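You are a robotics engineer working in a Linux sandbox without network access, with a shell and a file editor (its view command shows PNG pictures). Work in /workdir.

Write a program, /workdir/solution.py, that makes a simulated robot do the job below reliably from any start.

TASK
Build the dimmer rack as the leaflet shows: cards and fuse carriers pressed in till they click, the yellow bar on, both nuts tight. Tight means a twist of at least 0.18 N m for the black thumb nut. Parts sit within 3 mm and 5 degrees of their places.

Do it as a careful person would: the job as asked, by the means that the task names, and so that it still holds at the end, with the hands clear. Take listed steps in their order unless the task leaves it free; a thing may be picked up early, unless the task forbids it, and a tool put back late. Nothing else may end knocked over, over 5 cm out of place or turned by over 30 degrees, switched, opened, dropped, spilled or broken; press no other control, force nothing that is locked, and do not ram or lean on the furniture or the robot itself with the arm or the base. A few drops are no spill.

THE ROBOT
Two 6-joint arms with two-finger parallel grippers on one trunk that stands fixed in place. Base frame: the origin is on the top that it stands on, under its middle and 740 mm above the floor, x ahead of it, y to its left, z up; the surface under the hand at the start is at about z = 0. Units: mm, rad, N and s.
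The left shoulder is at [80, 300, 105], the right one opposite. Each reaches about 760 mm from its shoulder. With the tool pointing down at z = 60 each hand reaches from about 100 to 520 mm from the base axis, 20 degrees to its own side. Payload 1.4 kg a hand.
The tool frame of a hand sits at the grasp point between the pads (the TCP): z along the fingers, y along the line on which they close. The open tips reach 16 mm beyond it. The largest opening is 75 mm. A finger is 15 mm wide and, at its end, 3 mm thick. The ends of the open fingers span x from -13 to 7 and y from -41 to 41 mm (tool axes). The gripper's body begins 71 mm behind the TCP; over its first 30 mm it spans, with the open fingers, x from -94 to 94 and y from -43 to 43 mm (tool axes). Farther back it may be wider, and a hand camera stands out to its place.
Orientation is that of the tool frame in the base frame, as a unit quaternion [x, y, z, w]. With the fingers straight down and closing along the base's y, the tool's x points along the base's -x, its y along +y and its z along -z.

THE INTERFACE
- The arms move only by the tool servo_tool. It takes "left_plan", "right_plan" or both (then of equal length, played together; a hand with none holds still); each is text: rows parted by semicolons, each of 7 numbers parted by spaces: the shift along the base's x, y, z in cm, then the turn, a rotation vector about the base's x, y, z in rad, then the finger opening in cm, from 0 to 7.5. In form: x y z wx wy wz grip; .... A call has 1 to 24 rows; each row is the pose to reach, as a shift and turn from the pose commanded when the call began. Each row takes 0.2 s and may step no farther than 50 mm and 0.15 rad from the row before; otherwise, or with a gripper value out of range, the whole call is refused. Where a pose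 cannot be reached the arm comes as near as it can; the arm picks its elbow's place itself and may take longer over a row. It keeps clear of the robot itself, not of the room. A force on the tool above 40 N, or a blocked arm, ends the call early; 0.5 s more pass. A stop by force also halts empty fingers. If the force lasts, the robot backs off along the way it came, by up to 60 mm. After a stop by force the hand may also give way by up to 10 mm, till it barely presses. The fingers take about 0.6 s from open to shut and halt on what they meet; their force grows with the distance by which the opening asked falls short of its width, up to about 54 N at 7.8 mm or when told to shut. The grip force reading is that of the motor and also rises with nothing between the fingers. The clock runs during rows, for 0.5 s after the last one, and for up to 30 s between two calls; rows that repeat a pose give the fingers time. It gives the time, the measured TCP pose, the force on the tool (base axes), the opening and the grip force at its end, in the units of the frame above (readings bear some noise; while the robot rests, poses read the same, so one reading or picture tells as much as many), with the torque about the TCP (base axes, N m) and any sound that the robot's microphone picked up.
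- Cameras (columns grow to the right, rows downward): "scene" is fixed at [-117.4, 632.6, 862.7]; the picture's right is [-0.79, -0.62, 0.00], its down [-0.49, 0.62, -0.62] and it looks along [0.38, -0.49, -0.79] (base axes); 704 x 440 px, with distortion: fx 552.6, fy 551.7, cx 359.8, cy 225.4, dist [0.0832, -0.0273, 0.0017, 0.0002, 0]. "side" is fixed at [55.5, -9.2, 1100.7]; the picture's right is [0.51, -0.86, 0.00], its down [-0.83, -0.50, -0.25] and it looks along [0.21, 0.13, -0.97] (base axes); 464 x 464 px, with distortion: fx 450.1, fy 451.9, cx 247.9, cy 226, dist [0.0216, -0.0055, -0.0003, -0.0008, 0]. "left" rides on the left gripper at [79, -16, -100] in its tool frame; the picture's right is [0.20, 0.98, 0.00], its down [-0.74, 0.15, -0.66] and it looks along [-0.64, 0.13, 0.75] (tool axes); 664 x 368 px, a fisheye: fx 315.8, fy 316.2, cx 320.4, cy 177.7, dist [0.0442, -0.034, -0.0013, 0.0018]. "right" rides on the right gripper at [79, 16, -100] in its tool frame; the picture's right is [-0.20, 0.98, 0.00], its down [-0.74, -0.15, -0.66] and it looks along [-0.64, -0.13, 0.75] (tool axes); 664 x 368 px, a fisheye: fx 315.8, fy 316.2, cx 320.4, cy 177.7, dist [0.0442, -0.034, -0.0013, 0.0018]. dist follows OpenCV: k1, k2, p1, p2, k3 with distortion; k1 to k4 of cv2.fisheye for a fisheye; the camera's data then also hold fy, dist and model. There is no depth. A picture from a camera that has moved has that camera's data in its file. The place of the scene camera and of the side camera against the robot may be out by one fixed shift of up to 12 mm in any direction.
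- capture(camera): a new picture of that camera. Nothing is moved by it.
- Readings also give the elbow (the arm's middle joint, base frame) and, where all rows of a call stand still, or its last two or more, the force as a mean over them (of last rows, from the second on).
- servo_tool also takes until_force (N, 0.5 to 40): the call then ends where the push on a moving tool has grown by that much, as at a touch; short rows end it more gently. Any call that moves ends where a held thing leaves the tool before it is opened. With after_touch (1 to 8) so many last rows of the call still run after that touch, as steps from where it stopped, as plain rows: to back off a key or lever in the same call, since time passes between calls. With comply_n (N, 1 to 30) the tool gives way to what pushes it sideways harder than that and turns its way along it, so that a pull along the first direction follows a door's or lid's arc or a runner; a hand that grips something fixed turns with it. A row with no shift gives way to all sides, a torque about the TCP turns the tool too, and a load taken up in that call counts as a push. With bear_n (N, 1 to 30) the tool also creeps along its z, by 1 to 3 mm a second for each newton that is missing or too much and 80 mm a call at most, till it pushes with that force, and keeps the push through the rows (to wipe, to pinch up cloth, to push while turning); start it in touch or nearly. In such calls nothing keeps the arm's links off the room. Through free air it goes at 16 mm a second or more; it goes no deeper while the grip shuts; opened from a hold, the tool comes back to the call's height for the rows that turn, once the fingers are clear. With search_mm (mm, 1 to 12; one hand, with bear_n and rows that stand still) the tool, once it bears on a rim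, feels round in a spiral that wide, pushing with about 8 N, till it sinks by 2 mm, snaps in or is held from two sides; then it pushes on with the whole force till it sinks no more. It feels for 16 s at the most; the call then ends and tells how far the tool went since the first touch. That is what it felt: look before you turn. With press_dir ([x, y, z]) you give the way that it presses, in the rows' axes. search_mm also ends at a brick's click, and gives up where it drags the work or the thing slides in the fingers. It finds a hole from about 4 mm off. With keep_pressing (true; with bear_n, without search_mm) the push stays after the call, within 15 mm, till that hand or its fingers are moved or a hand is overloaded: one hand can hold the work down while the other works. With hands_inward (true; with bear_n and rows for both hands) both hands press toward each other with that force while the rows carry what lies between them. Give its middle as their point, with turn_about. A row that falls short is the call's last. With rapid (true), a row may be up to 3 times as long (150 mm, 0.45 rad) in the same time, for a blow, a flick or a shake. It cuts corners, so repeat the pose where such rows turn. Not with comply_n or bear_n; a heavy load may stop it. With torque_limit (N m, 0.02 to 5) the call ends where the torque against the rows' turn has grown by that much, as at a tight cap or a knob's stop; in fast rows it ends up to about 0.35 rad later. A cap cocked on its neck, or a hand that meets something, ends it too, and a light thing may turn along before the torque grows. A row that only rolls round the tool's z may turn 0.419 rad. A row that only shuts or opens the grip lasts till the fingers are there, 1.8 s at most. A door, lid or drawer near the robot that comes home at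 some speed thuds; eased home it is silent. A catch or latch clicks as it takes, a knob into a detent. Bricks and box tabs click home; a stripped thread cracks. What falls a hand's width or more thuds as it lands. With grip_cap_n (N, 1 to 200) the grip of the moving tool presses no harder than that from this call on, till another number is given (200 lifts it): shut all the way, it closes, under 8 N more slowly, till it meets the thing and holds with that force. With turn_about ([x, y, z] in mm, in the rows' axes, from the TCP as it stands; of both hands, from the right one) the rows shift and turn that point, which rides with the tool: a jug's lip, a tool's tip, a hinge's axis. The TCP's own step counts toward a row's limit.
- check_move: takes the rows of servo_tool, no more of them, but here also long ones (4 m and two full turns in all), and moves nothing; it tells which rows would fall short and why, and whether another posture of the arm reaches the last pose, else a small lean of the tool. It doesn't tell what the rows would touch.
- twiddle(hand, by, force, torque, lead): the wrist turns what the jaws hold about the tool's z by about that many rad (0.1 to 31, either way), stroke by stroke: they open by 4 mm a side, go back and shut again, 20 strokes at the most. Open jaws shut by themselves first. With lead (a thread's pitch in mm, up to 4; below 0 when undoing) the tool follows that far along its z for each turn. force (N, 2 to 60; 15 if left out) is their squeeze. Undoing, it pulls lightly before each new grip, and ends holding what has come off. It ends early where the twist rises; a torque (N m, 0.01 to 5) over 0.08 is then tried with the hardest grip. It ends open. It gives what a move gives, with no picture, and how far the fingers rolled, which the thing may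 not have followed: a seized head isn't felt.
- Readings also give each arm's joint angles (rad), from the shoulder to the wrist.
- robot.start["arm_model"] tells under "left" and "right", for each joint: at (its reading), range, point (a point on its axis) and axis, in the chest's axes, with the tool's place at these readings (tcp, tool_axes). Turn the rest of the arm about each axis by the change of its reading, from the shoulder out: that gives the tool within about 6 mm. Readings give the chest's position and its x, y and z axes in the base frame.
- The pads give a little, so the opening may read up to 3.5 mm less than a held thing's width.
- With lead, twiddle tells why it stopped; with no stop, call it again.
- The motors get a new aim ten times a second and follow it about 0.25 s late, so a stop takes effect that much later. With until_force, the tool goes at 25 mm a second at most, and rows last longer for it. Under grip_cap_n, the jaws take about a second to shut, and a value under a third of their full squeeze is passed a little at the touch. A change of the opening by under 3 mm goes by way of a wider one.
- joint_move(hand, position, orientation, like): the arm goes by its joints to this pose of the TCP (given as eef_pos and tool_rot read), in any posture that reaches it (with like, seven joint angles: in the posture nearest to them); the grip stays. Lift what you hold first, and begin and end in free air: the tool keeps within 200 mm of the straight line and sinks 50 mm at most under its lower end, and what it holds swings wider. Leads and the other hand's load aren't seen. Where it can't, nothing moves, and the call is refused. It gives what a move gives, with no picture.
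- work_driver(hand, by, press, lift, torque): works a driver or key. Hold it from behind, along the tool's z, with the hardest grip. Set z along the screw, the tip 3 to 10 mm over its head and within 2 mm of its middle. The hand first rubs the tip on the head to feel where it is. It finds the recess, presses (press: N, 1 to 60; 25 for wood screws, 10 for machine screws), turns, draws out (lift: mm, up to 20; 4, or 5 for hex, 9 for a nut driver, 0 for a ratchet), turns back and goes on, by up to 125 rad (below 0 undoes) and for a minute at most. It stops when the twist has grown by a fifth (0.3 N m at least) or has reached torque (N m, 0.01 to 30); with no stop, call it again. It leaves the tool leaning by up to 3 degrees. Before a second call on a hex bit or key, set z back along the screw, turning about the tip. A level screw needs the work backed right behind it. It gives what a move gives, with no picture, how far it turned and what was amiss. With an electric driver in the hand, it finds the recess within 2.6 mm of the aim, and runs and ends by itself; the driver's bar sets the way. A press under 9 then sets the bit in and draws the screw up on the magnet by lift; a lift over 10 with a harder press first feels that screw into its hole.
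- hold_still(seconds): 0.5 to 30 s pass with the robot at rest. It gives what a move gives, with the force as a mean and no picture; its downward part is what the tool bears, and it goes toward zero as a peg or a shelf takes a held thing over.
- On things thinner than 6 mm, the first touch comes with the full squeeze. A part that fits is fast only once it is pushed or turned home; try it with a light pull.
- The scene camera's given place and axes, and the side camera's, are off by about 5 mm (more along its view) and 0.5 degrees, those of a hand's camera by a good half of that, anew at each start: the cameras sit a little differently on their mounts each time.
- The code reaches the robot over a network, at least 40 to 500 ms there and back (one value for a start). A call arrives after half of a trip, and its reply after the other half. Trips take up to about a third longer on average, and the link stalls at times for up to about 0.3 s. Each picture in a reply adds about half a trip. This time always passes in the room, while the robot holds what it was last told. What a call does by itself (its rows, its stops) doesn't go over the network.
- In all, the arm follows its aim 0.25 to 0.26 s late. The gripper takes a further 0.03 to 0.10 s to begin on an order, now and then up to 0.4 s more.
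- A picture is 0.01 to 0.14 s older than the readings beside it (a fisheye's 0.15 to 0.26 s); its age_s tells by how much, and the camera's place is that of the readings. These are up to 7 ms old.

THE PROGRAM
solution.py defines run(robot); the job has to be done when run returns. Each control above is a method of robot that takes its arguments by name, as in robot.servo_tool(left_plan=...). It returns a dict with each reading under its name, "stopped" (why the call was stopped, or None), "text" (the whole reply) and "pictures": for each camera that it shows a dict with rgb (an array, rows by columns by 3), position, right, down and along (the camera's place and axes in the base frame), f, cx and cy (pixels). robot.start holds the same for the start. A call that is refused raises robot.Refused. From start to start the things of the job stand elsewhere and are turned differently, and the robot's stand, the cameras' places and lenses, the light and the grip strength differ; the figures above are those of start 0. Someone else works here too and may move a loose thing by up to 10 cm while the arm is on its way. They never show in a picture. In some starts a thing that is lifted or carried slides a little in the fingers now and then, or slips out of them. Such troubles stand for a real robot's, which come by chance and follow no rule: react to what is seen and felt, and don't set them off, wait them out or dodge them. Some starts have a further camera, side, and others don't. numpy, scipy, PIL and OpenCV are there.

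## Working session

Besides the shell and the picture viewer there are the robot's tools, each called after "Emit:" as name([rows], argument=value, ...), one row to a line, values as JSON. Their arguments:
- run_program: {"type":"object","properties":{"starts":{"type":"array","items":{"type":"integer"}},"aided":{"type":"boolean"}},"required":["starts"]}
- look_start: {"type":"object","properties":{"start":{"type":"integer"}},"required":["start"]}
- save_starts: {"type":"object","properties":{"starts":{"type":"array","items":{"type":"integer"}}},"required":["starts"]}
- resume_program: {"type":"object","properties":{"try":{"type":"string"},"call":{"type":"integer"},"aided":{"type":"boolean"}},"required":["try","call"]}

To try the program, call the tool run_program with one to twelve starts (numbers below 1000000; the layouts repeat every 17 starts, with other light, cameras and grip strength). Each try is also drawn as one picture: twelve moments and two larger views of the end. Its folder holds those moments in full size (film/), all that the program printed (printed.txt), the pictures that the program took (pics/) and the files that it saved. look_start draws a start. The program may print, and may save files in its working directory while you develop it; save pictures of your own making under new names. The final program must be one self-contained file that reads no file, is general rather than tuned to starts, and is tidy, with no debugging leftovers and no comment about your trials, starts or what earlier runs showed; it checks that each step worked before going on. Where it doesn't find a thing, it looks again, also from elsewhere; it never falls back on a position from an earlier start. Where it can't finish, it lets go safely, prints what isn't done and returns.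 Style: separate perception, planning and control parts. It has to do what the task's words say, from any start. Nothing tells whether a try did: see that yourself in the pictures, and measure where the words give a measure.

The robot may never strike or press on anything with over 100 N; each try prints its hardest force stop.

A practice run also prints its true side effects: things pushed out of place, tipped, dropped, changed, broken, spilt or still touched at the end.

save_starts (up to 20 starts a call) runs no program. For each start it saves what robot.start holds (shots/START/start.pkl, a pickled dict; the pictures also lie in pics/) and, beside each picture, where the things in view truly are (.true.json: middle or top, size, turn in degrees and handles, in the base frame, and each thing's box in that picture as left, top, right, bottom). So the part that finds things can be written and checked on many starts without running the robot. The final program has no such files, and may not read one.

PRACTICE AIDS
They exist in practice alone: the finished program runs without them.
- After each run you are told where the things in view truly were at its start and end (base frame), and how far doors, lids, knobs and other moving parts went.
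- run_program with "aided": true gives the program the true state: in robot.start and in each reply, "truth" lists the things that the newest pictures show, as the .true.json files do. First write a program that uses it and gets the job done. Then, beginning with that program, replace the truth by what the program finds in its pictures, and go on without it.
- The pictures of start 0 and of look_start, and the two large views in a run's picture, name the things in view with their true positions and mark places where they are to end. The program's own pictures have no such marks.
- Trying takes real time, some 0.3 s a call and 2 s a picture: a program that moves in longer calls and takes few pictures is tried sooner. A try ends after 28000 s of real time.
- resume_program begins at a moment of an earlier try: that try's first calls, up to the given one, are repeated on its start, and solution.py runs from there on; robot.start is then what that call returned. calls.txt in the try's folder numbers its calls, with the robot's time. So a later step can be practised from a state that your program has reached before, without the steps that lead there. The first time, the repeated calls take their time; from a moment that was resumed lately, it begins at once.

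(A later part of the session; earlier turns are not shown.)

```bash
cd /workdir; cat src/f_plan.py; cat dev/hooks.py; cat dev/build.py
```

```text
# =====================================================================================
# Planning, part 1: clearance, paths and places to look from
# =====================================================================================

TRAVEL_MARGIN, WIDE_MARGIN = 18.0, 48.0
REST = np.array([0.0, -0.62, -0.3, 1.3, 0.0, 0.0])
JOINT_COST = np.array([1.0, 1.0, 0.8, 0.5, 0.5, 0.4])
# Balls that fill the arm: the link, how far along it, and the radius.
LINK_BALLS = np.array([(0, 0.62, 42), (0, 0.8, 42), (0, 1.0, 50), (1, 0.2, 46), (1, 0.4, 42), (1, 0.6, 42),
                       (1, 0.8, 42), (1, 1.0, 48), (2, 0.5, 42), (2, 1.0, 38), (3, 1.0, 42)])


def ball_clearance(centres, radii, obstacles, within):
    """The least distance of each row of balls from the obstacles, at most the given bound."""
    best = np.full(len(centres), within, np.float32)
    for group in (radii < 6, radii >= 6):
        if group.any() and len(centres):
            points, size = np.float32(centres[:, group]), np.float32(radii[group])
            reach = within + size.max()
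            low, high = points.min(axis=1) - reach, points.max(axis=1) + reach
            for body, T in obstacles:
                middle = apply(T, body.middle)
                near = np.flatnonzero(np.linalg.norm(middle - np.clip(middle, low, high), axis=1) < body.radius)
                if len(near):
                    local = (points[near] - np.float32(T[:3, 3])) @ np.float32(T[:3, :3])
                    best[near] = np.minimum(best[near], (body.distance(local, reach) - size).min(axis=1))
    return best


def guard_clearance(hand, q, opening):
    """How far a hand is from where the robot halts it to guard the arms' feet, its upper arm and the stand."""
    starts, ends, _, tool = link_ends(hand, q)
    out = 0.35 * opening
    balls = np.array([(0, 11 + out, 4, 20), (0, -11 - out, 4, 20), (-10, 17 + out, -55, 31), (-10, -17 - out, -55, 31),
                      (-50, 0, -66, 70), (-44, 0, -130, 30), (*MOUNT[hand][:2, 3], -112, 25)])
    centres = np.concatenate([apply(tool, balls[:, :3]), ends[:, 1:3]], axis=1)
    rods = [(starts[:, :1], ends[:, :1], 36), (30 * EX, 400 * EZ - 153 * EX, 25)]
    for base in ARM_BASE.values():
        rods += [(base + (14, -86, -61), base + (14, 86, -61), 16), (base - 29 * EZ, base - 10 * EZ, 48)]
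    room = np.inf
    for a, b, radius in rods:
        share = np.clip(((centres - a) * (b - a)).sum(axis=-1) / ((b - a) ** 2).sum(axis=-1), 0, 1)
        room = np.minimum(room, np.linalg.norm(centres - a - share[..., None] * (b - a), axis=-1) - radius)
    return (room - np.r_[balls[:, 3], 58, 35]).min(axis=1)


def arm_clearance(model, q, balls, obstacles, within=30.0):
    """The least distance from the obstacles for an arm at some joint readings, with balls that ride on its tool
    (a fingertip first)."""
    starts, ends, _, tool = link_ends(model.hand, q + model.bend(q))
    link, share = LINK_BALLS[:, 0].astype(int), LINK_BALLS[:, 1:2]
    centres = np.concatenate([apply(tool, balls[:, :3]), starts[:, link] * (1 - share) + ends[:, link] * share], 1)
    room = ball_clearance(apply(model.base, centres), np.r_[balls[:, 3], LINK_BALLS[:, 2]], obstacles, within)
    return np.minimum(room, 3 * (guard_clearance(model.hand, q, 2 * balls[0, 1]) - 3))


def joint_distance(a, b):
    return np.linalg.norm((b - a) * JOINT_COST, axis=-1)


def joint_line(a, b, step=0.035):
    return np.linspace(a, b, int(joint_distance(a, b) / step) + 2)


def plan_path(model, start, goal, balls, obstacles, rng, margin):
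    """Joint readings along a way that keeps clear by a margin, or by half of it if need be.
    Near its ends it may be as tight as they are; what they graze is no excuse for grazing anything else.
    None if no way is found."""
    ends, groups = np.array([start, goal]), [[]]
    for thing in obstacles:
        if arm_clearance(model, ends, balls, [thing], 5.0).min() < 4:
            groups.append([thing])
        else:
            groups[0].append(thing)
    end_rooms, end_tools = [arm_clearance(model, ends, balls, group, margin + 2) for group in groups], model.tool(ends)

    def free_part(a, b):
        """The line from a to b as far as it is free, and whether that is all of it."""
        line = joint_line(a, b)
        away = np.array([np.add(*np.multiply(gap_between(model.tool(line), T), [[1], [80]])) for T in end_tools])
        tight = np.any([arm_clearance(model, line, balls, group, needed + 1)
                        < np.minimum(needed, (rooms[:, None] - 1.5 + 0.12 * away).min(axis=0))
                        for group, rooms in zip(groups, end_rooms)], axis=0)
        return line[:np.argmax(np.r_[tight, True])], not tight.any()

    def stations(count):
        """Free joint readings, some between the ends and drawn back, some above either end; the nearest first."""
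        share = np.clip(rng.uniform(-0.4, 1.4, (count, 1)), 0, 1)
        between = start + share * (goal - start) + rng.uniform(0.1, 1.2, (count, 1)) * (
            rng.normal(0, 0.25, (count, 6)) / JOINT_COST + (0, -0.4, -0.15, 0, 0, 0))
        lifts = rng.uniform(15, 130, (count // 4, 1, 1)) * (EZ + rng.normal(0, 0.3, (count // 4, 2, 3)))
        above = model.joints(moved(end_tools, lifts).reshape(-1, 4, 4))[0]
        q = np.clip(np.r_[between, above], JOINT_LOW + 0.08, JOINT_HIGH - 0.08)
        q = q[model.joints(model.tool(q))[1] > 0.02]
        q = q[arm_clearance(model, q, balls, obstacles, needed + 1) > needed]
        return q[np.argsort(joint_distance(start, q) + joint_distance(q, goal))]

    def grow(ways, target):
        """Carries the nearest of some ways on towards a target. Gives it, and whether it has got there."""
        way = min(ways, key=lambda way: joint_distance(way[-1], target))
        line, arrived = free_part(way[-1], target)
        if arrived or len(line) > 6:
            way = way + [line[-1 if arrived else -4]]
            ways.append(way)
        return way, arrived

    def shortened(way):
        if len(way) < 3:
            return way
        skip = next((k for k in range(len(way) - 1, 1, -1) if free_part(way[0], way[k])[1]), 1)
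        return way[:1] + shortened(way[skip:])

    needed, forward_ways, backward_ways = margin, [[start]], [[goal]]
    if free_part(start, goal)[1]:
        return ends
    for needed in margin * np.array([1, 1, 1, 0.8, 0.65, 0.5, 0.5, 0.5]):
        for target in stations(16):
            there, back = grow(forward_ways, target)[0], grow(backward_ways, target)[0]
            if free_part(there[-1], back[-1])[1]:
                return np.array(shortened(there + back[::-1]))
    return None


class Sight:
    """Points that are to be seen, and how well the views so far pin each of them down."""

    def __init__(self, points, distance, normals=None):
        self.points, self.distance, self.normals = np.asarray(points, float), distance, normals
        self.information = np.tile(np.eye(3) / 4, (len(self.points), 1, 1))

    def quality(self, cameras, lens, free_cells):
        """How well each camera would show each point if nothing but its own fingers were in the way."""
        seen = apply(inv(cameras), self.points)
        pixels, span = lens.project(seen), np.linalg.norm(seen, axis=-1)
        column, row = np.moveaxis(np.clip(pixels // 2, 0, np.array(free_cells.shape[::-1]) - 1).astype(int), -1, 0)
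        rays = (self.points - cameras[:, None, :3, 3]) / span[..., None]
        facing = np.clip(-1.5 * (rays * (EZ if self.normals is None else self.normals)).sum(axis=-1), 0, 1)
        return free_cells[row, column] * facing * np.minimum(self.distance / span, 1.15) ** 2, rays, span

    def unhidden(self, camera, rays, span, things):
        return cast(things, camera[:3, 3], rays)[0] > span - 3

    def gain(self, quality, rays):
        doubt = np.linalg.inv(self.information)
        across = np.trace(doubt, axis1=1, axis2=2) - np.einsum("...pi,pij,...pj->...p", rays, doubt, rays)
        return np.log1p(quality * across).mean(axis=-1)

    def note(self, camera, lens, free_cells, things):
        quality, rays, span = (a[0] for a in self.quality(camera[None], lens, free_cells))
        quality = quality * self.unhidden(camera, rays, span, things)
        self.information += quality[:, None, None] * (np.eye(3) - rays[:, :, None] * rays[:, None])


def plan_views(model, now, sight, lens, free_cells, balls, obstacles, things, rng):
    """Joint readings from which the camera adds most to the sight, the best first, with their gains."""
    count = 5000
    doubt = np.trace(np.linalg.inv(sight.information), axis1=1, axis2=2)
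    aims = sight.points[rng.choice(len(doubt), count, p=doubt / doubt.sum())]
    rays = unit(rng.normal(0, 1, (count, 3)) * (1, 1, 0.5) - 1.1 * EZ)
    clear = lens.cell_rays[(free_cells > 0.9) & (lens.cell_rays[..., 2] > 0.85)]
    turns = frame(rays, rng.normal(0, 1, (count, 3))) @ np.swapaxes(frame(rng.choice(clear, count), EY), 1, 2)
    cameras = pose(turns, aims - rays * sight.distance * rng.uniform(0.85, 1.5, (count, 1)))
    q, margin = model.joints(cameras @ inv(model.mount))
    usable = np.flatnonzero((margin > 0.07) & (abs(q[:, 0]) < 1.7) & (rays[:, 2] < -0.1))[:500]
    q, cameras = q[usable], cameras[usable]
    if not len(q):
        return []
    free = np.flatnonzero(arm_clearance(model, q, balls, obstacles, TRAVEL_MARGIN + 1) > TRAVEL_MARGIN)
    q, cameras = q[free], cameras[free]
    quality, rays, span = sight.quality(cameras, lens, free_cells)
    handy = 1 / (1 + 0.08 * joint_distance(now, q))
    ranked = []
    for k in np.argsort(-sight.gain(quality, rays) * handy)[:20]:
        gain = sight.gain(quality[k] * sight.unhidden(cameras[k], rays[k], span[k], things), rays[k])
        ranked.append((gain * handy[k], q[k]))
    return sorted(ranked, key=lambda pair: -pair[0])
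# ---- development only: logs everything to files
import pickle,traceback,sys,time,base64,zlib
np.set_printoptions(precision=2,suppress=True,linewidth=200)
DEV=dict(views=[],calls=[],log=open('dev.txt','w'),n=0,scene=None,truth=None,t0=time.time(),points={})
RESUME=globals().get('RESUME');SUBSETS=globals().get('SUBSETS',{})
def log(*a):
    print('[%d c%d v%d cpu%.0f]'%(time.time()-DEV['t0'],DEV['n'],len(DEV['views']),time.process_time()),*a,file=DEV['log'],flush=True)
def true_of(word,near=None):
    return [(t['centre'],t.get('yaw'),t.get('tilt')) for t in DEV['truth'] or [] if word in t['name']]
def true_near(arm,p=None):
    p=arm.tool[:3,3] if arm else p;B=inv(DEV['scene'].models['left'].stand);out=[]
    for t in DEV['truth'] or []:
        if any(w in t['name'] for w in('card','fuse','nut','bar')): out.append((np.linalg.norm((np.array(t['centre'])-apply(B,p))*[1,1,.3]),t['name'][:5],t['centre'],t.get('yaw'),t.get('tilt')))
    return min(out)[1:] if out else ''
LIMIT=globals().get('LIMIT',4500)
class TimeUp(BaseException): pass
class Spy:
    def __init__(s,r): s._r=r;s.start=dict(r.start);s.Refused=r.Refused;DEV['truth']=r.start.get('truth')
    def __getattr__(s,name):
        def f(**kw):
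            if time.time()-DEV['t0']>LIMIT: raise TimeUp()
            try: rep=getattr(s._r,name)(**kw)
            except s.Refused as e:
                log('REFUSED',name,str(e)[:300]);raise
            DEV['n']+=1
            if rep.get('truth'): DEV['truth']=rep['truth']
            DEV['calls'].append((name,kw,{k:v for k,v in rep.items() if k not in('pictures','text')}))
            if name!='capture':
                h=kw.get('hand') or('left' if 'left_plan' in kw else 'right')
                odd={k:v for k,v in rep.items() if not k.startswith(('left_','right_','chest','stop')) and k not in('pictures','text','truth','time') and 'joints allow' not in k}
                log('   ',name,h,{k:(v.count(';')+1 if k.endswith('plan') else v) for k,v in kw.items()},'t',rep.get('time'),'F',rep.get(h+'_mean force',rep.get(h+'_force')),'Mz',rep.get(h+'_ft_torque')[2],'gap',rep.get(h+'_finger_gap'),rep.get(h+'_finger_force'),rep['stopped'] or '',odd or '')
            return rep
        return f
_snap=Scene.snap
def snap(self,hand):
    DEV['scene']=self;v=_snap(self,hand);v.number=len(DEV['views']);v.truth=DEV['truth']
    v.parts=[(p.kind,self.pose_of(p)) for p in self.parts];v.call=DEV['n'];DEV['views'].append(v);return v
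Scene.snap=snap
def state(sc):
    return dict(models={h:dict(x=m.x,stand=m.stand,sightings=list(m.sightings),finger_sighting=m.finger_sighting) for h,m in sc.models.items()},leaflet=[T for _,T in sc.leaflet],white=dict(sc.white),
        parts=[{k:(v and v.name if k=='place' else v) for k,v in vars(p).items() if k!='body'} for p in sc.parts],lens=DEV['lens'],rng=sc.rng.bit_generator.state,
        arms={h:{k:(v and sc.parts.index(v) if k=='load' else list(v) if k=='offsets' else v) for k,v in vars(a).items() if k not in('robot','model','arms')} for h,a in sc.arms.items()})
def restore(sc,S):
    for h,m in sc.models.items():
        d=S['models'][h];m.stand=d['stand'];m.sightings=list(d['sightings']);m.finger_sighting=d['finger_sighting'];m.adopt(d['x'])
    sc.leaflet=[(LEAFLET,T) for T in S['leaflet']];sc.white=S['white'];sc.parts=[];sc.rng.bit_generator.state=S['rng']
    for d in S['parts']:
        p=Part(d['kind'],d['T'],d['information']);vars(p).update(d);p.place=next((q for q in PLACES if q.name==d['place']),None);sc.parts.append(p)
    for h,a in sc.arms.items():
        vars(a).update(S['arms'][h]);a.load=None if a.load is None else sc.parts[a.load]
def checkpoint(job,place):
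    DEV['points'][DEV['n']]=dict(state(job.scene),place=place.name);log('CHECKPOINT',place.name)
def dump():
    sc=DEV['scene']
    if sc is None: return
    pickle.dump(dict(state(sc),views=[dict(rgb=v.rgb,hand=v.hand,stances=v.stances,camera=v.camera,white=v.white,sighting=v.sighting,truth=v.truth,parts=v.parts,call=v.call) for v in DEV['views']],calls=DEV['calls'],points=DEV['points']),open('dev.pkl','wb'))
_run=run
def run(robot):
    spy=Spy(robot)
    if RESUME:
        S=pickle.loads(zlib.decompress(base64.b64decode(RESUME)));DEV['n']=S['n']
        spy.start['pictures']={h:dict(p,rgb=np.zeros((368,664,3))) for h,p in S['lens'].items()}
        def survey(self):
            restore(self.scene,S);DEV['scene']=self.scene
        Job.survey=survey
        del STEPS[:[any(p.name==S['place'] for p in s) for s in STEPS].index(True)]
        if S.get('only'): STEPS[:]=[[p for p in s if any(w in p.name for w in S['only'])] for s in STEPS]
    else:
        key=tuple(round(v) for v in robot.start['pictures']['scene']['position'])
        if key in SUBSETS: STEPS[:]=[[p for p in s if any(w in p.name for w in SUBSETS[key])] for s in STEPS]
    DEV['lens']={h:{k:spy.start['pictures'][h][k] for k in('f','fy','cx','cy','dist')} for h in HANDS}
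    try: _run(spy)
    except TimeUp: log('TIME UP');print('TIME UP')
    except Exception: log(traceback.format_exc());print(traceback.format_exc()[-300:])
    dump();print('calls',DEV['n'],'views',len(DEV['views']),'cpu %.0f'%time.process_time(),'real %.0f'%(time.time()-DEV['t0']))
def describe(G,g):
    T=G.T[g];return 'w%.0f@%s z%s x%s'%(G.width[g],apply(T,(0,0,10)).round(),T[:3,2].round(1),T[:3,0].round(1))
# build.py [hooks] [extra ...] [START=word,word ...] [RUN@CALL[=word,word]]
import glob,sys,pickle,base64,zlib
src=''.join(open(f).read() for f in sorted(glob.glob('/workdir/src/*.py')))
if len(sys.argv)==1: src=''.join(l for l in src.splitlines(True) if '# DEV' not in l)
subsets={}
for a in sys.argv[1:]:
    if '@' in a:
        a,_,only=a.partition('=');run,n=a.split('@');S=pickle.load(open(f'/workdir/runs/{run}/dev.pkl','rb'))['points'][int(n)];S['n']=int(n);S['only']=only and only.split(',')
        src+='\nRESUME=%r\n'%base64.b64encode(zlib.compress(pickle.dumps(S)))
    elif '=' in a:
        s,w=a.split('=');st=pickle.load(open(f'/workdir/shots/{s}/start.pkl','rb'));subsets[tuple(round(v) for v in st['pictures']['scene']['position'])]=w.split(',')
if subsets: src+='\nSUBSETS=%r\n'%subsets
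for a in sys.argv[1:]:
    if '@' not in a and '=' not in a: src+='\n\n'+open(f'/workdir/dev/{a}.py').read()
open('/workdir/solution.py','w').write(src)
compile(src,'solution.py','exec');print(len(src.splitlines()),'lines')
```

```bash
cd /workdir; cat src/c_view.py; sed -n 1,162p src/d_calib.py
```

```text
# =====================================================================================
# Perception, part 1: pictures of the hand cameras, their colours and their edges
# =====================================================================================

# Colours as blobs in (log red / green, log blue / green, log green), the board being white:
# colour, weight, middle, spread of each, and the three correlations.
COLOUR_BLOBS = np.array([
    (BOARD, 0.05, 0.06, -0.20, -0.04, 0.029, 0.086, 0.14, -0.70, -0.18, 0.16),
    (BOARD, 0.95, 0.00, 0.00, -0.03, 0.020, 0.021, 0.17, -0.01, 0.02, 0.08),
    (BOARD, 0.03, -0.04, -0.02, -0.80, 0.050, 0.045, 0.35, 0.00, 0.00, 0.00),
    (MAT, 0.96, -0.29, 0.24, -0.35, 0.027, 0.022, 0.15, -0.16, 0.03, 0.02),
    (MAT, 0.04, -0.30, 0.21, -1.00, 0.050, 0.045, 0.35, 0.00, 0.00, 0.00),
    (GREY, 0.09, -0.12, 0.06, -1.64, 0.071, 0.063, 0.27, 0.56, 0.23, 0.08),
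    (GREY, 0.91, -0.03, 0.07, -0.82, 0.029, 0.036, 0.32, -0.21, 0.22, 0.15),
    (BLACK, 0.26, -0.15, 0.14, -1.74, 0.100, 0.101, 0.32, -0.29, -0.10, 0.08),
    (BLACK, 0.74, 0.00, 0.03, -1.28, 0.033, 0.036, 0.29, 0.00, 0.05, 0.30),
    (BLUE, 0.08, -0.56, 0.43, -1.38, 0.138, 0.069, 0.25, 0.10, -0.11, 0.13),
    (BLUE, 0.92, -0.42, 0.47, -0.77, 0.094, 0.054, 0.27, -0.78, 0.44, -0.29),
    (RED, 0.16, 0.87, -0.13, -1.56, 0.110, 0.094, 0.29, -0.01, -0.46, 0.04),
    (RED, 0.84, 0.83, -0.06, -1.00, 0.136, 0.044, 0.31, -0.61, -0.73, 0.56),
    (GREEN, 0.09, -0.51, -0.39, -1.16, 0.117, 0.070, 0.34, -0.06, 0.41, -0.14),
    (GREEN, 0.91, -0.55, -0.42, -0.57, 0.087, 0.062, 0.20, 0.85, 0.39, 0.40),
    (PCB, 0.06, -0.90, -0.28, -0.74, 0.189, 0.148, 0.17, 0.82, 0.42, 0.36),
    (PCB, 0.76, -0.60, -0.33, -0.60, 0.150, 0.058, 0.17, 0.78, 0.29, 0.22),
    (PCB, 0.18, -0.25, -0.14, -0.41, 0.136, 0.093, 0.36, 0.92, 0.81, 0.80),
    (YELLOW, 0.13, 0.17, -0.87, -0.53, 0.025, 0.158, 0.20, -0.44, -0.03, 0.22),
    (YELLOW, 0.87, 0.16, -0.76, 0.04, 0.021, 0.126, 0.12, -0.37, -0.11, 0.25),
    (GOLD, 0.85, 0.19, -0.54, -0.29, 0.037, 0.068, 0.31, -0.57, -0.07, 0.01),
    (GOLD, 0.15, 0.05, -0.33, 0.46, 0.050, 0.114, 0.11, -0.63, -0.45, 0.31),
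    (ORANGE, 0.80, 0.49, -0.60, -0.50, 0.055, 0.142, 0.29, -0.75, 0.02, 0.00),
    (ORANGE, 0.20, 0.41, -0.37, -1.50, 0.065, 0.170, 0.28, -0.60, 0.00, 0.00),
    (PINK, 1.00, 0.39, 0.08, -0.55, 0.037, 0.024, 0.35, 0.12, -0.40, 0.24),
    (METAL, 0.36, -0.07, 0.08, -0.69, 0.067, 0.056, 0.25, -0.83, 0.68, -0.65),
    (METAL, 0.64, 0.02, 0.00, -0.16, 0.025, 0.031, 0.33, -0.23, 0.07, 0.47),
    (HOLE, 1.00, 0.05, -0.20, -1.80, 0.100, 0.350, 0.55, -0.70, 0.30, -0.30),
])
COLOUR_SHARES = np.float32([0.25, 0.25, 0.15, 0.1, 0.03, 0.02, 0.02, 0.08, 0.02, 0.01, 0.01, 0.01, 0.02, 0.01])
GRAZING = 0.12  # Faces seen this flat mirror the room.


def colour_features(rgb, white):
    logs = np.log(np.asarray(rgb, np.float32) / np.float32(white) + np.float32(0.05))
    return np.stack([logs[..., 0] - logs[..., 1], logs[..., 2] - logs[..., 1], logs[..., 1]], axis=-1)


def colour_likelihood(rgb, white):
    """How well pixels fit each colour; the last entry stands for an unknown colour."""
    features = colour_features(rgb, white).reshape(-1, 3)
    fits = np.zeros((ANY + 1, len(features)), np.float32)
    for colour, weight, *rest in COLOUR_BLOBS:
        a, b, c = rest[6:]
        root = np.linalg.cholesky(np.array([[1, a, b], [a, 1, c], [b, c, 1]]) * np.outer(rest[3:6], rest[3:6]))
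        off = np.float32(np.linalg.inv(root)) @ (features - np.float32(rest[:3])).T
        tail = 1 / (1 + (off * off).sum(axis=0) / 5)
        fits[int(colour)] += np.float32(weight / root.diagonal().prod()) * (tail * tail) ** 2
    fits[ANY] = COLOUR_SHARES @ fits[:ANY] + 0.3
    return fits.T.reshape(np.shape(rgb)[:-1] + (ANY + 1,))


class Lens:
    """A fisheye lens."""

    def __init__(self, picture):
        self.focal = np.array([picture["f"], picture["fy"]], np.float32)
        self.centre = np.array([picture["cx"], picture["cy"]], np.float32)
        self.k = [np.float32(k) for k in picture["dist"]]
        self.size = np.array(picture["rgb"].shape[1::-1])
        cells = np.stack(np.meshgrid(*(np.arange(n // 2) for n in self.size)), axis=-1) * 2 + 0.5
        self.cell_rays, self.cell_used = self.rays(cells).astype(np.float32), self.sees(cells)

    def stretch(self, angle):
        s, k = angle * angle, self.k
        return 1 + s * (k[0] + s * (k[1] + s * (k[2] + s * k[3])))

    def project(self, points):
        out = np.sqrt(points[..., 0] ** 2 + points[..., 1] ** 2) + 1e-6
        angle = np.minimum(np.arctan2(out, points[..., 2]), 1.5)
        return self.centre + self.focal * points[..., :2] * (angle * self.stretch(angle) / out)[..., None]

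    def rays(self, pixels):
        flat = (pixels - self.centre) / self.focal
        out = angle = np.linalg.norm(flat, axis=-1, keepdims=True) + 1e-9
        for _ in range(5):
            angle = out / self.stretch(angle)
        return np.concatenate([flat / out * np.sin(angle), np.cos(angle)], axis=-1)

    def sees(self, pixels, border=3):
        return ((pixels > border) & (pixels < self.size - 1 - border)).all(axis=-1) & (
            np.linalg.norm((pixels - self.centre) / self.focal, axis=-1) < 1.0)


def cast(things, origin, rays):
    """Depth, colour and face number where rays first meet any of the things (pairs of body and pose)."""
    depth, colour, face = np.full(len(rays), np.inf), np.full(len(rays), ANY), np.full(len(rays), -1)
    for number, (body, T) in enumerate(things):
        reach, met = body.cast(apply(inv(T), origin), rays @ T[:3, :3])
        nearer = reach < depth
        depth[nearer], colour[nearer] = reach[nearer], body.colours[met[nearer]]
        face[nearer] = 10000 * number + met[nearer]
    return depth, colour, face


class View:
    """One picture of a hand camera, with all that is known about how it was taken."""

    def __init__(self, rgb, lens, hand, stances):
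        self.rgb, self.lens, self.hand, self.stances = rgb, lens, hand, stances
        self.white, self.camera, self.robot_parts, self.sighting = None, ORIGIN, [], None

    def sample(self, pixels):
        return cv2.remap(self.rgb.astype(np.float32), pixels.astype(np.float32), None, cv2.INTER_LINEAR,
                         borderMode=cv2.BORDER_REPLICATE)

    def outline(self, body, T, others):
        """The body's edge points that should show: index, pixel, normal, colours on both sides."""
        to_camera = inv(self.camera) @ T
        points = apply(to_camera, body.edge)
        facing = np.einsum("ijk,ik->ij", body.sides, unit(inv(to_camera)[:3, 3] - body.edge)) > 0
        pixels = self.lens.project(points)
        along = self.lens.project(points + body.tangent @ to_camera[:3, :3].T) - pixels
        clear = np.linalg.norm(along, axis=1) * np.linalg.norm(points, axis=1) > 0.3 * self.lens.focal[0]
        index = np.flatnonzero(clear & self.lens.sees(pixels) & facing.any(axis=1)
                               & ~(body.smooth & facing.all(axis=1)))
        pixels, normals = pixels[index], unit(along[index]) @ [[0, 1], [-1, 0]]
        probes = pixels + np.multiply.outer([0, -0.9, 0.9], normals)
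        depth, colour, face = (a.reshape(3, -1) for a in cast(
            [(body, T)] + list(others) + self.robot_parts, self.camera[:3, 3],
            self.lens.rays(probes.reshape(-1, 2)) @ self.camera[:3, :3].T))
        span = np.linalg.norm(points[index], axis=1)
        shown = (depth[0] > span - 0.6) & (depth[1:].min(axis=0) > span - 12) & (face[1] != face[2])
        return index[shown], pixels[shown], normals[shown], colour[1:, shown].T

    def find_edges(self, body, T, others, reach):
        """Seeks the body's edges within so many pixels. Gives for each edge point its place on the body,
        the plane through the camera on which it was seen, and how good the match is (0 to 1)."""
        index, pixels, normals, colours = self.outline(body, T, others)
        if not len(index):
            return np.zeros((0, 3)), np.zeros((0, 3)), np.zeros(0)
        step = 0.5 if reach < 6 else 1.0
        pad, half = int(3 / step), int(round(0.5 / step + 0.01))
        offsets = np.arange(-int(reach / step) - pad, int(reach / step) + pad + 1) * step
        line = pixels[:, None] + offsets[:, None] * normals[:, None]
        beside = (normals @ [[0, 1], [-1, 0]])[:, None]
        rgb = (self.sample(line) + self.sample(line + beside) + self.sample(line - beside)) / 3
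        level = ndimage.uniform_filter1d(rgb.mean(axis=2), 2 * pad + 1, axis=1) + 0.25 * np.mean(self.white)
        jump = np.linalg.norm(np.roll(rgb, -half, axis=1) - np.roll(rgb, half, axis=1), axis=2) / (2 * half * step)
        fits = colour_likelihood(rgb, self.white)
        odds = np.take_along_axis(fits, colours[:, None, :], axis=2)
        known = colours != ANY
        rival = np.where((colours[:, 0] != colours[:, 1])[:, None, None], odds[..., ::-1], 0) + fits[..., ANY:]
        belief = ndimage.uniform_filter1d(odds / (odds + 0.5 * rival), pad - 1, axis=1)
        before, after = np.roll(belief, pad // 2, axis=1), np.roll(belief, -(pad // 2), axis=1)
        change = np.clip(((before - after) * [1, -1] * known[:, None]).sum(axis=2)
                         / np.maximum(known.sum(axis=1), 1)[:, None], 0, 1)
        match = np.where((colours[:, 0] == colours[:, 1])[:, None],
                         0.5 * before[..., 0] * after[..., 0], 0.12 + change) * known.any(axis=1)[:, None]
        peak = (jump >= np.roll(jump, 1, axis=1)) & (jump > np.roll(jump, -1, axis=1))
        score = (np.minimum(match * 1.3, 1) * np.tanh(jump / level / 0.12) * peak)[:, pad:-pad]
        best = (score * np.exp(-0.7 * (offsets[pad:-pad] / reach) ** 2)).argmax(axis=1)
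        rows = np.arange(len(index))
        low, middle, high = (jump[rows, best + pad + k] for k in (-1, 0, 1))
        fine = np.clip(0.5 * (high - low) / np.maximum(2 * middle - low - high, 1e-6), -0.5, 0.5)
        found = pixels + (offsets[best + pad] + fine * step)[:, None] * normals
        planes = unit(np.cross(self.lens.rays(found), self.lens.rays(found + beside[:, 0])))
        return body.edge[index], planes, score[rows, best]


def edge_rows(to_camera, points, planes, focal):
    """Misfit of edge points in pixels, and how it changes with a shift and a turn in the body's axes."""
    seen = apply(to_camera, points)
    scale = focal / np.linalg.norm(seen, axis=1)
    pull = planes @ to_camera[:3, :3] * scale[:, None]
    return (planes * seen).sum(axis=1) * scale, np.c_[pull, np.cross(points, pull)]


def about(point):
    """Turns a small shift and turn at the origin into the same motion, told at the given point."""
    lever = np.eye(6)
    lever[:3, 3:] = np.cross(np.eye(3), point).T
    return lever


def spring_at(point, mm, rad):
    return about(point).T @ np.diag(np.repeat([mm ** -2.0, rad ** -2.0], 3)) @ about(point)


def fit_pose(body, T, views, others, reaches, spring, rest=None):
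    """Moves a body till its edges lie on those in the views, held by a spring to its pose of rest.
    Gives the pose, the share of its edges that were found there, and the information matrix."""
    rest = T if rest is None else rest
    for reach in reaches:
        found = [view.find_edges(body, T, others, reach) for view in views]
        quality = np.concatenate([f[2] for f in found])
        for _ in range(4):
            rows = [edge_rows(inv(v.camera) @ T, f[0], f[1], v.lens.focal[0]) for v, f in zip(views, found)]
            misfit, slopes = (np.concatenate(part) for part in zip(*rows))
            weights = quality ** 2 / (1 + (misfit / max(reach / 4, 0.6)) ** 2) / max(reach / 3, 1)
            information = slopes.T @ (slopes * weights[:, None])
            pull = slopes.T @ (weights * misfit) + spring @ six(inv(rest) @ T)
            T = T @ small(-np.linalg.solve(information + spring, pull))
    share = (np.minimum(quality / 0.3, 1) * (abs(misfit) < 1.2)).sum() / (len(misfit) + 5)
    return T, share, information


def evolve(score, states, vary, spread, rounds, rng):
    """Improves the best of some guesses side by side. A round: how many to keep, tries for each, step size."""
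    values = score(states)
    for keep, tries, size in rounds:
        best = np.argsort(-values)[:keep]
        states, values, rows = states[best], values[best], np.arange(len(best))
        steps = rng.normal(0, size, (len(best), tries, len(spread))) * spread
        young = vary(np.repeat(states, tries, axis=0), steps.reshape(-1, len(spread)))
        marks = score(young).reshape(-1, tries)
        order = np.argsort(-marks, axis=1)[:, :max(tries // 5, 2)]
        mean = vary(states, steps[rows[:, None], order].mean(axis=1))
        pool = np.stack([states, young[rows * tries + order[:, 0]], mean])
        marks = np.stack([values, marks[rows, order[:, 0]], score(mean)])
        states, values = pool[marks.argmax(axis=0), rows], marks.max(axis=0)
    order = np.argsort(-values)
    return states[order], values[order]


class Evidence:
    """How much better each colour explains the cells (2 x 2 pixels) of a view than the known things do."""

    def __init__(self, view, fixed):
        self.view, self.shape = view, view.lens.cell_used.shape
        fits = colour_likelihood(cv2.resize(view.rgb, self.shape[::-1], interpolation=cv2.INTER_AREA), view.white)
        self.fits = np.log(fits + np.float32(0.15) * fits[..., ANY:]).astype(np.float16)
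        self.backdrop = self.render(list(fixed) + view.robot_parts,
                                    np.where(view.lens.cell_used, np.inf, 0), np.full(self.shape, ANY))
        self.explain([])

    def render(self, things, depth, colour):
        rays = self.view.lens.cell_rays.reshape(-1, 3) @ np.float32(self.view.camera[:3, :3].T)
        reach, met, _ = (a.reshape(self.shape) for a in cast(things, self.view.camera[:3, 3], rays))
        return np.float32(np.minimum(reach, depth)), np.int8(np.where(reach < depth, met, colour))

    def explain(self, things):
        """Takes these loose things as known, too."""
        self.depth, self.colour = self.render(things, *self.backdrop)
        self.explained = np.max([np.take_along_axis(self.fits, np.roll(self.colour, by, (0, 1))[..., None], axis=2)
                                 for by in ((0, 0), (0, 1), (0, -1), (1, 0), (-1, 0))], axis=0).astype(np.float32)

    def gain(self, cell, colour):
        return np.clip(self.fits.ravel()[cell * (ANY + 1) + colour] - self.explained.ravel()[cell], -2.5, 2.5)

    def cells(self, x, y, z):
        """The cell in which points (in the camera's axes) show, and their distance."""
        lens, out = self.view.lens, np.sqrt(x * x + y * y) + np.float32(1e-6)
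        angle = np.minimum(np.arctan2(out, z), np.float32(1.5))
        scale = angle * lens.stretch(angle) / out
        column, row = (np.clip((lens.centre[k] + 0.5) / 2 + lens.focal[k] / 2 * scale * value, 0,
                               self.shape[1 - k] - 1).astype(np.int32) for k, value in enumerate((x, y)))
        return row * self.shape[1] + column, np.sqrt(out * out + z * z)

    def weigh(self, skin, to_camera):
        """For each of some poses of a body's skin: the gain summed over its cells, and the number of those."""
        seen = np.float32(to_camera[:, :3, :3]) @ skin.points.T + np.float32(to_camera[:, :3, 3:])
        cell, span = self.cells(seen[:, 0], seen[:, 1], seen[:, 2])
        eyes = np.float32(inv(to_camera)[:, :3, 3])
        facing = (eyes @ skin.normals.T - (skin.points * skin.normals).sum(axis=1)) / span
        areas = skin.areas[((eyes - skin.middle) @ skin.sides.T).argmax(axis=1)]
        size = (np.maximum(facing - GRAZING, 0) / (1 - GRAZING) * areas * (span < self.depth.ravel()[cell] + 4)
                * (self.view.lens.focal[0] / 2 / np.maximum(span, 170)) ** 2)
        return (size * self.gain(cell, skin.colours)).sum(axis=1), size.sum(axis=1)


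# =====================================================================================
# Perception, part 2: where the hands and their cameras truly are, learnt from the fixture
# =====================================================================================

WRIST_LIMIT = 1.35


class ArmModel:
    """Turns joint readings into true poses in the world. Its unknowns are the pose of the arm's foot,
    an offset and a sag of each joint, and the seat of the camera."""

    SPREAD = np.r_[[20] * 3, [0.02] * 3, [0.012] * 3, [0.04] * 3,
                   1e-6, 0.001, 0.002, 0.008, 0.01, 0.004, 2.5, 2.5, 5, [0.005] * 3]

    def __init__(self, hand, stand):
        self.hand, self.stand, self.sightings, self.finger_sighting = hand, stand, [], None
        self.adopt(np.zeros(len(self.SPREAD)))

    def adopt(self, x):
        self.x, self.base, self.mount = x, self.foot(x), MOUNT[self.hand] @ small(x[18:])

    def foot(self, x):
        return self.stand @ shift(*ARM_BASE[self.hand]) @ small(x[..., :6]) @ shift(*-ARM_BASE[self.hand])

    def bend(self, q, x=None):
        """True joint angles less the read ones."""
        x = self.x if x is None else x
        return x[..., 6:12] + x[..., 12:18] * gravity_torques(self.hand, q)

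    def tool(self, q):
        """The tool's true pose at these joint readings."""
        return self.base @ forward(self.hand, q + self.bend(q))

    def camera(self, q, x):
        return self.foot(x) @ forward(self.hand, q + self.bend(q, x)) @ MOUNT[self.hand] @ small(x[..., 18:])

    def joints(self, T):
        """The joint readings at which the tool truly has these poses, and how far they are from a limit."""
        true, margin = inverse(self.hand, inv(self.base) @ T)
        q = true - self.bend(true - self.x[6:12])
        read_margin = np.minimum(q - JOINT_LOW, JOINT_HIGH - q).min(axis=-1)
        return q, np.minimum(np.minimum(margin, read_margin), WRIST_LIMIT - abs(q[..., 4]))

    def things(self, q, gap):
        """The arm as bodies with poses."""
        starts, ends, axis, tool = link_ends(self.hand, q + self.bend(q))
        links = self.base @ pose(frame(ends - starts, axis + 0.01), starts)
        return gripper_things(self.base @ tool, gap) + [(CAMERA_ARM, self.base @ tool)] + list(zip(LINKS, links))

    def refit(self):
        """Fits the unknowns to all sightings, trusting those less that don't go with the rest."""
        q, seen, weight = (np.array(column) for column in zip(*self.sightings))
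        x, probes = self.x, np.r_[np.zeros((1, len(self.x))), np.diag(1e-3 * self.SPREAD)]
        for round_ in range(5):
            trials = (x + probes)[:, None]
            misfit, weights = six(seen @ inv(self.camera(q, trials))), weight
            if self.finger_sighting:
                mount, finger_weight = self.finger_sighting
                misfit = np.concatenate([misfit, six(mount @ inv(MOUNT[self.hand] @ small(trials[..., 18:])))], 1)
                weights = np.r_[weight, finger_weight[None]]
            slopes = np.moveaxis(misfit[1:] - misfit[0], 0, -1) / 1e-3
            strain = np.einsum("ni,nij,nj->n", misfit[0], weights, misfit[0])
            weights = weights / (1 + strain / max(12.0, 2 * np.median(strain)))[:, None, None]
            pull = np.einsum("nik,nij->kj", slopes, weights @ misfit[0][..., None])[:, 0] + x / self.SPREAD
            stiffness = np.einsum("nik,nil->kl", slopes, weights @ slopes) + np.eye(len(x))
            x = x - self.SPREAD * np.linalg.solve(stiffness, pull)
        self.adopt(x)


def loosened(information, spring):
    """The information that is left when a measured pose hangs on a spring."""
    return information - information @ np.linalg.solve(information + spring, information)


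def slack_at(camera):
    return spring_at(camera[:3, 3], 0.45, 0.0018)


def place_view(view, models):
    """Sets the view's camera from the arm's model and its own sighting, and the robot's parts in it."""
    q, gap = view.stances[view.hand]
    model = models[view.hand]
    view.camera = model.tool(q) @ model.mount
    if view.sighting:
        seen, information = view.sighting
        misfit = six(seen @ inv(view.camera))
        view.camera = small(np.linalg.solve(information + slack_at(view.camera), information @ misfit)) @ view.camera
    other = other_hand(view.hand)
    view.robot_parts = (gripper_things(view.camera @ inv(model.mount), gap) + model.things(q, gap)[4:6]
                        + models[other].things(*view.stances[other]) + [(STAND, model.base)])


def sight_fixture(view, others, reaches):
    """Measures the camera's pose against the fixture's edges. Gives the share of them that was found."""
    spring = spring_at(view.camera[:3, 3], 2.0 * reaches[0], 0.006 * reaches[0])
    T, share, information = fit_pose(FIXTURE, ORIGIN, [view], [(ROOM, ORIGIN)] + others, reaches, spring)
    view.sighting = (inv(T) @ view.camera, information) if share > 0.25 else None
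    return share


def sighting_row(view):
    seen, information = view.sighting
    return view.stances[view.hand][0], seen, loosened(information, slack_at(seen))


def sight_fingers(views, model):
    """Measures the camera's seat against the open fingers, in a picture from which the background is washed out."""
    washed = View(np.uint8(np.sort([v.rgb for v in views], axis=0)[len(views) // 2:].mean(axis=0)),
                  views[0].lens, model.hand, None)
    washed.white, washed.camera = views[0].white, model.mount
    spring = spring_at(model.mount[:3, 3], 5.0, 0.004)
    T, share, information = fit_pose(OPEN_FINGERS, ORIGIN, [washed], [], (12, 8, 5, 3, 2), spring)
    if share > 0.25:
        model.finger_sighting = (inv(T) @ washed.camera, loosened(information, spring_at(np.zeros(3), 0.3, 0.01)))
    return share


def board_white(views):
    """The colour that the lit board has for one camera."""
    samples = []
    for view in views:
        rays = view.lens.cell_rays[::4, ::4].reshape(-1, 3) @ view.camera[:3, :3].T
        colour = cast([(FIXTURE, ORIGIN)] + view.robot_parts, view.camera[:3, 3], rays)[1]
        samples.append(view.rgb[::8, ::8].reshape(-1, 3)[colour == BOARD] + 1.0)
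    samples = np.concatenate(samples)
    plain = samples[(abs(np.log(samples[:, 2] / samples[:, 0])) < 0.3)
                    & (abs(np.log(samples[:, 1] ** 2 / samples[:, 0] / samples[:, 2])) < 0.3)]
    low, high = np.percentile(plain[:, 1], (55, 90))
    return np.median(plain[(plain[:, 1] >= low) & (plain[:, 1] <= high)], axis=0)


def search_fixture(views, models, rng):
    """Finds the fixture by its colours, and with it the wrists' largest errors."""
    on_mat = Body(FIXTURE.solids + [box((-240, 200), (-480, 480), (-1, 0), MAT, traced=False)], edge_step=500.0)
    skin = Skin(on_mat, 30.0, lambda points, normals, areas: (areas > 300) & (normals[:, 2] > -0.5))
    clues = [Evidence(view, []) for view in views]
    for clue in clues:
        clue.fits = ndimage.uniform_filter(np.clip(clue.fits - clue.explained, -2.5, 2.5), (3, 3, 1))
        clue.explained[:] = 0

    def unknowns(states, hand):
        x = np.zeros((len(states), len(ArmModel.SPREAD)))
        x[:, [0, 1, 2, 9, 10, 11]] = states[:, 3:9] if hand == "left" else states[:, 9:15]
        return x

    def placement(states):
        return pose(axis_turn(2, states[:, 2]), np.c_[states[:, :2], np.zeros(len(states))])

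    def score(states):
        return sum(clue.weigh(skin, inv(models[v.hand].camera(v.stances[v.hand][0], unknowns(states, v.hand)))
                              @ placement(states))[0] for v, clue in zip(views, clues))

    guesses = np.array([(x, y, turn) + (0.0,) * 12 for x in range(-120, 121, 30) for y in range(-300, 301, 30)
                        for turn in (-0.2, 0.0, 0.2)])
    spread = np.r_[12, 12, 0.03, [5, 5, 5, 0.02, 0.02, 0.02] * 2]
    rounds = [(4, 40, 1.0)] * 3 + [(1, 80, size) for size in (1.0, 0.7, 0.7, 0.5, 0.5, 0.3, 0.3, 0.2, 0.2)]
    best = evolve(score, guesses, np.add, spread, rounds, rng)[0][:1]
    for hand, model in models.items():
        model.stand = inv(placement(best)[0]) @ model.stand
        model.adopt(unknowns(best, hand)[0])
```

```bash
cd /workdir; grep -n "found\|TROUBLE\|CHECKPOINT\|route" runs/027_start3404/dev.txt | tail -40 | cut -c1-200; cat dev/point.py
```

```text
986:[2278 c684 v239 cpu317] CHECKPOINT fuse carrier 3
987:[2280 c684 v239 cpu319] TROUBLE no fuse carrier can be taken up 
995:[2300 c690 v242 cpu321] CHECKPOINT fuse carrier 3
996:[2302 c690 v242 cpu323] TROUBLE no fuse carrier can be taken up 
1003:[2321 c696 v245 cpu325] CHECKPOINT fuse carrier 3
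1004:[2323 c696 v245 cpu328] TROUBLE no fuse carrier can be taken up 
1011:[2339 c702 v248 cpu329] CHECKPOINT fuse carrier 3
1052:[2507 c742 v264 cpu359] TROUBLE a fuse carrier is nowhere to be seen 
1053:[2507 c742 v264 cpu359] CHECKPOINT fuse carrier 3
1054:[2508 c742 v264 cpu361] TROUBLE no fuse carrier can be taken up 
1062:[2538 c750 v267 cpu363] CHECKPOINT fuse carrier 3
1063:[2540 c750 v267 cpu365] TROUBLE no fuse carrier can be taken up 
1069:[2557 c756 v270 cpu367] CHECKPOINT fuse carrier 3
1070:[2560 c756 v270 cpu369] TROUBLE no fuse carrier can be taken up 
1076:[2574 c762 v273 cpu370] CHECKPOINT fuse carrier 3
1077:[2575 c762 v273 cpu372] TROUBLE no fuse carrier can be taken up 
1085:[2597 c768 v276 cpu373] CHECKPOINT fuse carrier 3
1125:[2737 c807 v292 cpu409] TROUBLE a fuse carrier is nowhere to be seen 
1126:[2737 c807 v292 cpu409] CHECKPOINT fuse carrier 3
1127:[2738 c807 v292 cpu410] TROUBLE no fuse carrier can be taken up 
1135:[2766 c813 v294 cpu411] CHECKPOINT fuse carrier 3
1136:[2768 c813 v294 cpu412] TROUBLE no fuse carrier can be taken up 
1141:[2787 c819 v297 cpu414] CHECKPOINT fuse carrier 3
1142:[2789 c819 v297 cpu416] TROUBLE no fuse carrier can be taken up 
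1152:[2817 c827 v300 cpu418] CHECKPOINT fuse carrier 3
1153:[2819 c827 v300 cpu420] TROUBLE no fuse carrier can be taken up 
1163:[2843 c834 v303 cpu421] CHECKPOINT fuse carrier 3
1199:[2990 c869 v319 cpu455]    found fuse carrier [ 192.98 -304.86   54.  ] tilt 100 gain 1.11 share 0.67
1200:[2990 c869 v319 cpu455] CHECKPOINT fuse carrier 3
1201:[2991 c869 v319 cpu457]   route fuse carrier [ 192.98 -304.86   54.  ] pick right fit fuse carrier 3 cost 2.4 w16@[ 2.  0. 32.] z[-0.8  0.  -0.6] x[ 0.6  0.  -0.8] False [-121.2   -52.46   68.31]
1206:[3006 c872 v320 cpu457] TROUBLE the fuse carrier isn't where it was 
1245:[3139 c908 v335 cpu481]    found fuse carrier [-347.68    7.99   64.7 ] tilt 147 gain 1.23 share 0.69
1246:[3139 c908 v335 cpu481] CHECKPOINT fuse carrier 3
1247:[3143 c908 v335 cpu485] TROUBLE no fuse carrier can be taken up 
1256:[3176 c914 v338 cpu487] CHECKPOINT fuse carrier 3
1257:[3179 c914 v338 cpu490] TROUBLE no fuse carrier can be taken up 
1267:[3206 c921 v341 cpu492] CHECKPOINT fuse carrier 3
1268:[3209 c921 v341 cpu496] TROUBLE no fuse carrier can be taken up 
1278:[3238 c928 v344 cpu499] CHECKPOINT fuse carrier 3
1279:[3242 c928 v344 cpu502] TROUBLE no fuse carrier can be taken up 
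exec(open('/workdir/dev/replay.py').read())
def checkpoint(*a): pass
def true_near(*a): return ''
def at(run,call):
    D=pickle.load(open(f'/workdir/runs/{run}/dev.pkl','rb'));n=max(k for k in D['points'] if k<=call);S=D['points'][n]
    job=Job(Fake(0));sc=job.scene
    for h,m in sc.models.items():
        d=S['models'][h];m.stand=d['stand'];m.sightings=list(d['sightings']);m.finger_sighting=d['finger_sighting'];m.adopt(d['x'])
    sc.leaflet=[(LEAFLET,T) for T in S['leaflet']];sc.white=S['white'];sc.parts=[];sc.rng.bit_generator.state=S['rng']
    for d in S['parts']:
        p=Part(d['kind'],d['T'],d['information']);vars(p).update(d);p.place=next((q for q in PLACES if q.name==d['place']),None);sc.parts.append(p)
    for h,a in sc.arms.items():
        vars(a).update(S['arms'][h]);a.load=None if a.load is None else sc.parts[a.load];a.robot.T[h]=a.aim
    return job,sc,D
def nearest(sc,p): return min(sc.parts,key=lambda q:np.linalg.norm(sc.middle_of(q)[:2]-p[:2]))
def truth_parts(D,call,sc):
    t=[c[2]['truth'] for c in D['calls'][:call] if c[2].get('truth')][-1];B=sc.models['left'].stand
    return [(x['name'],apply(B,np.array(x['centre'])).round(),x['yaw'],x['tilt']) for x in t]
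```

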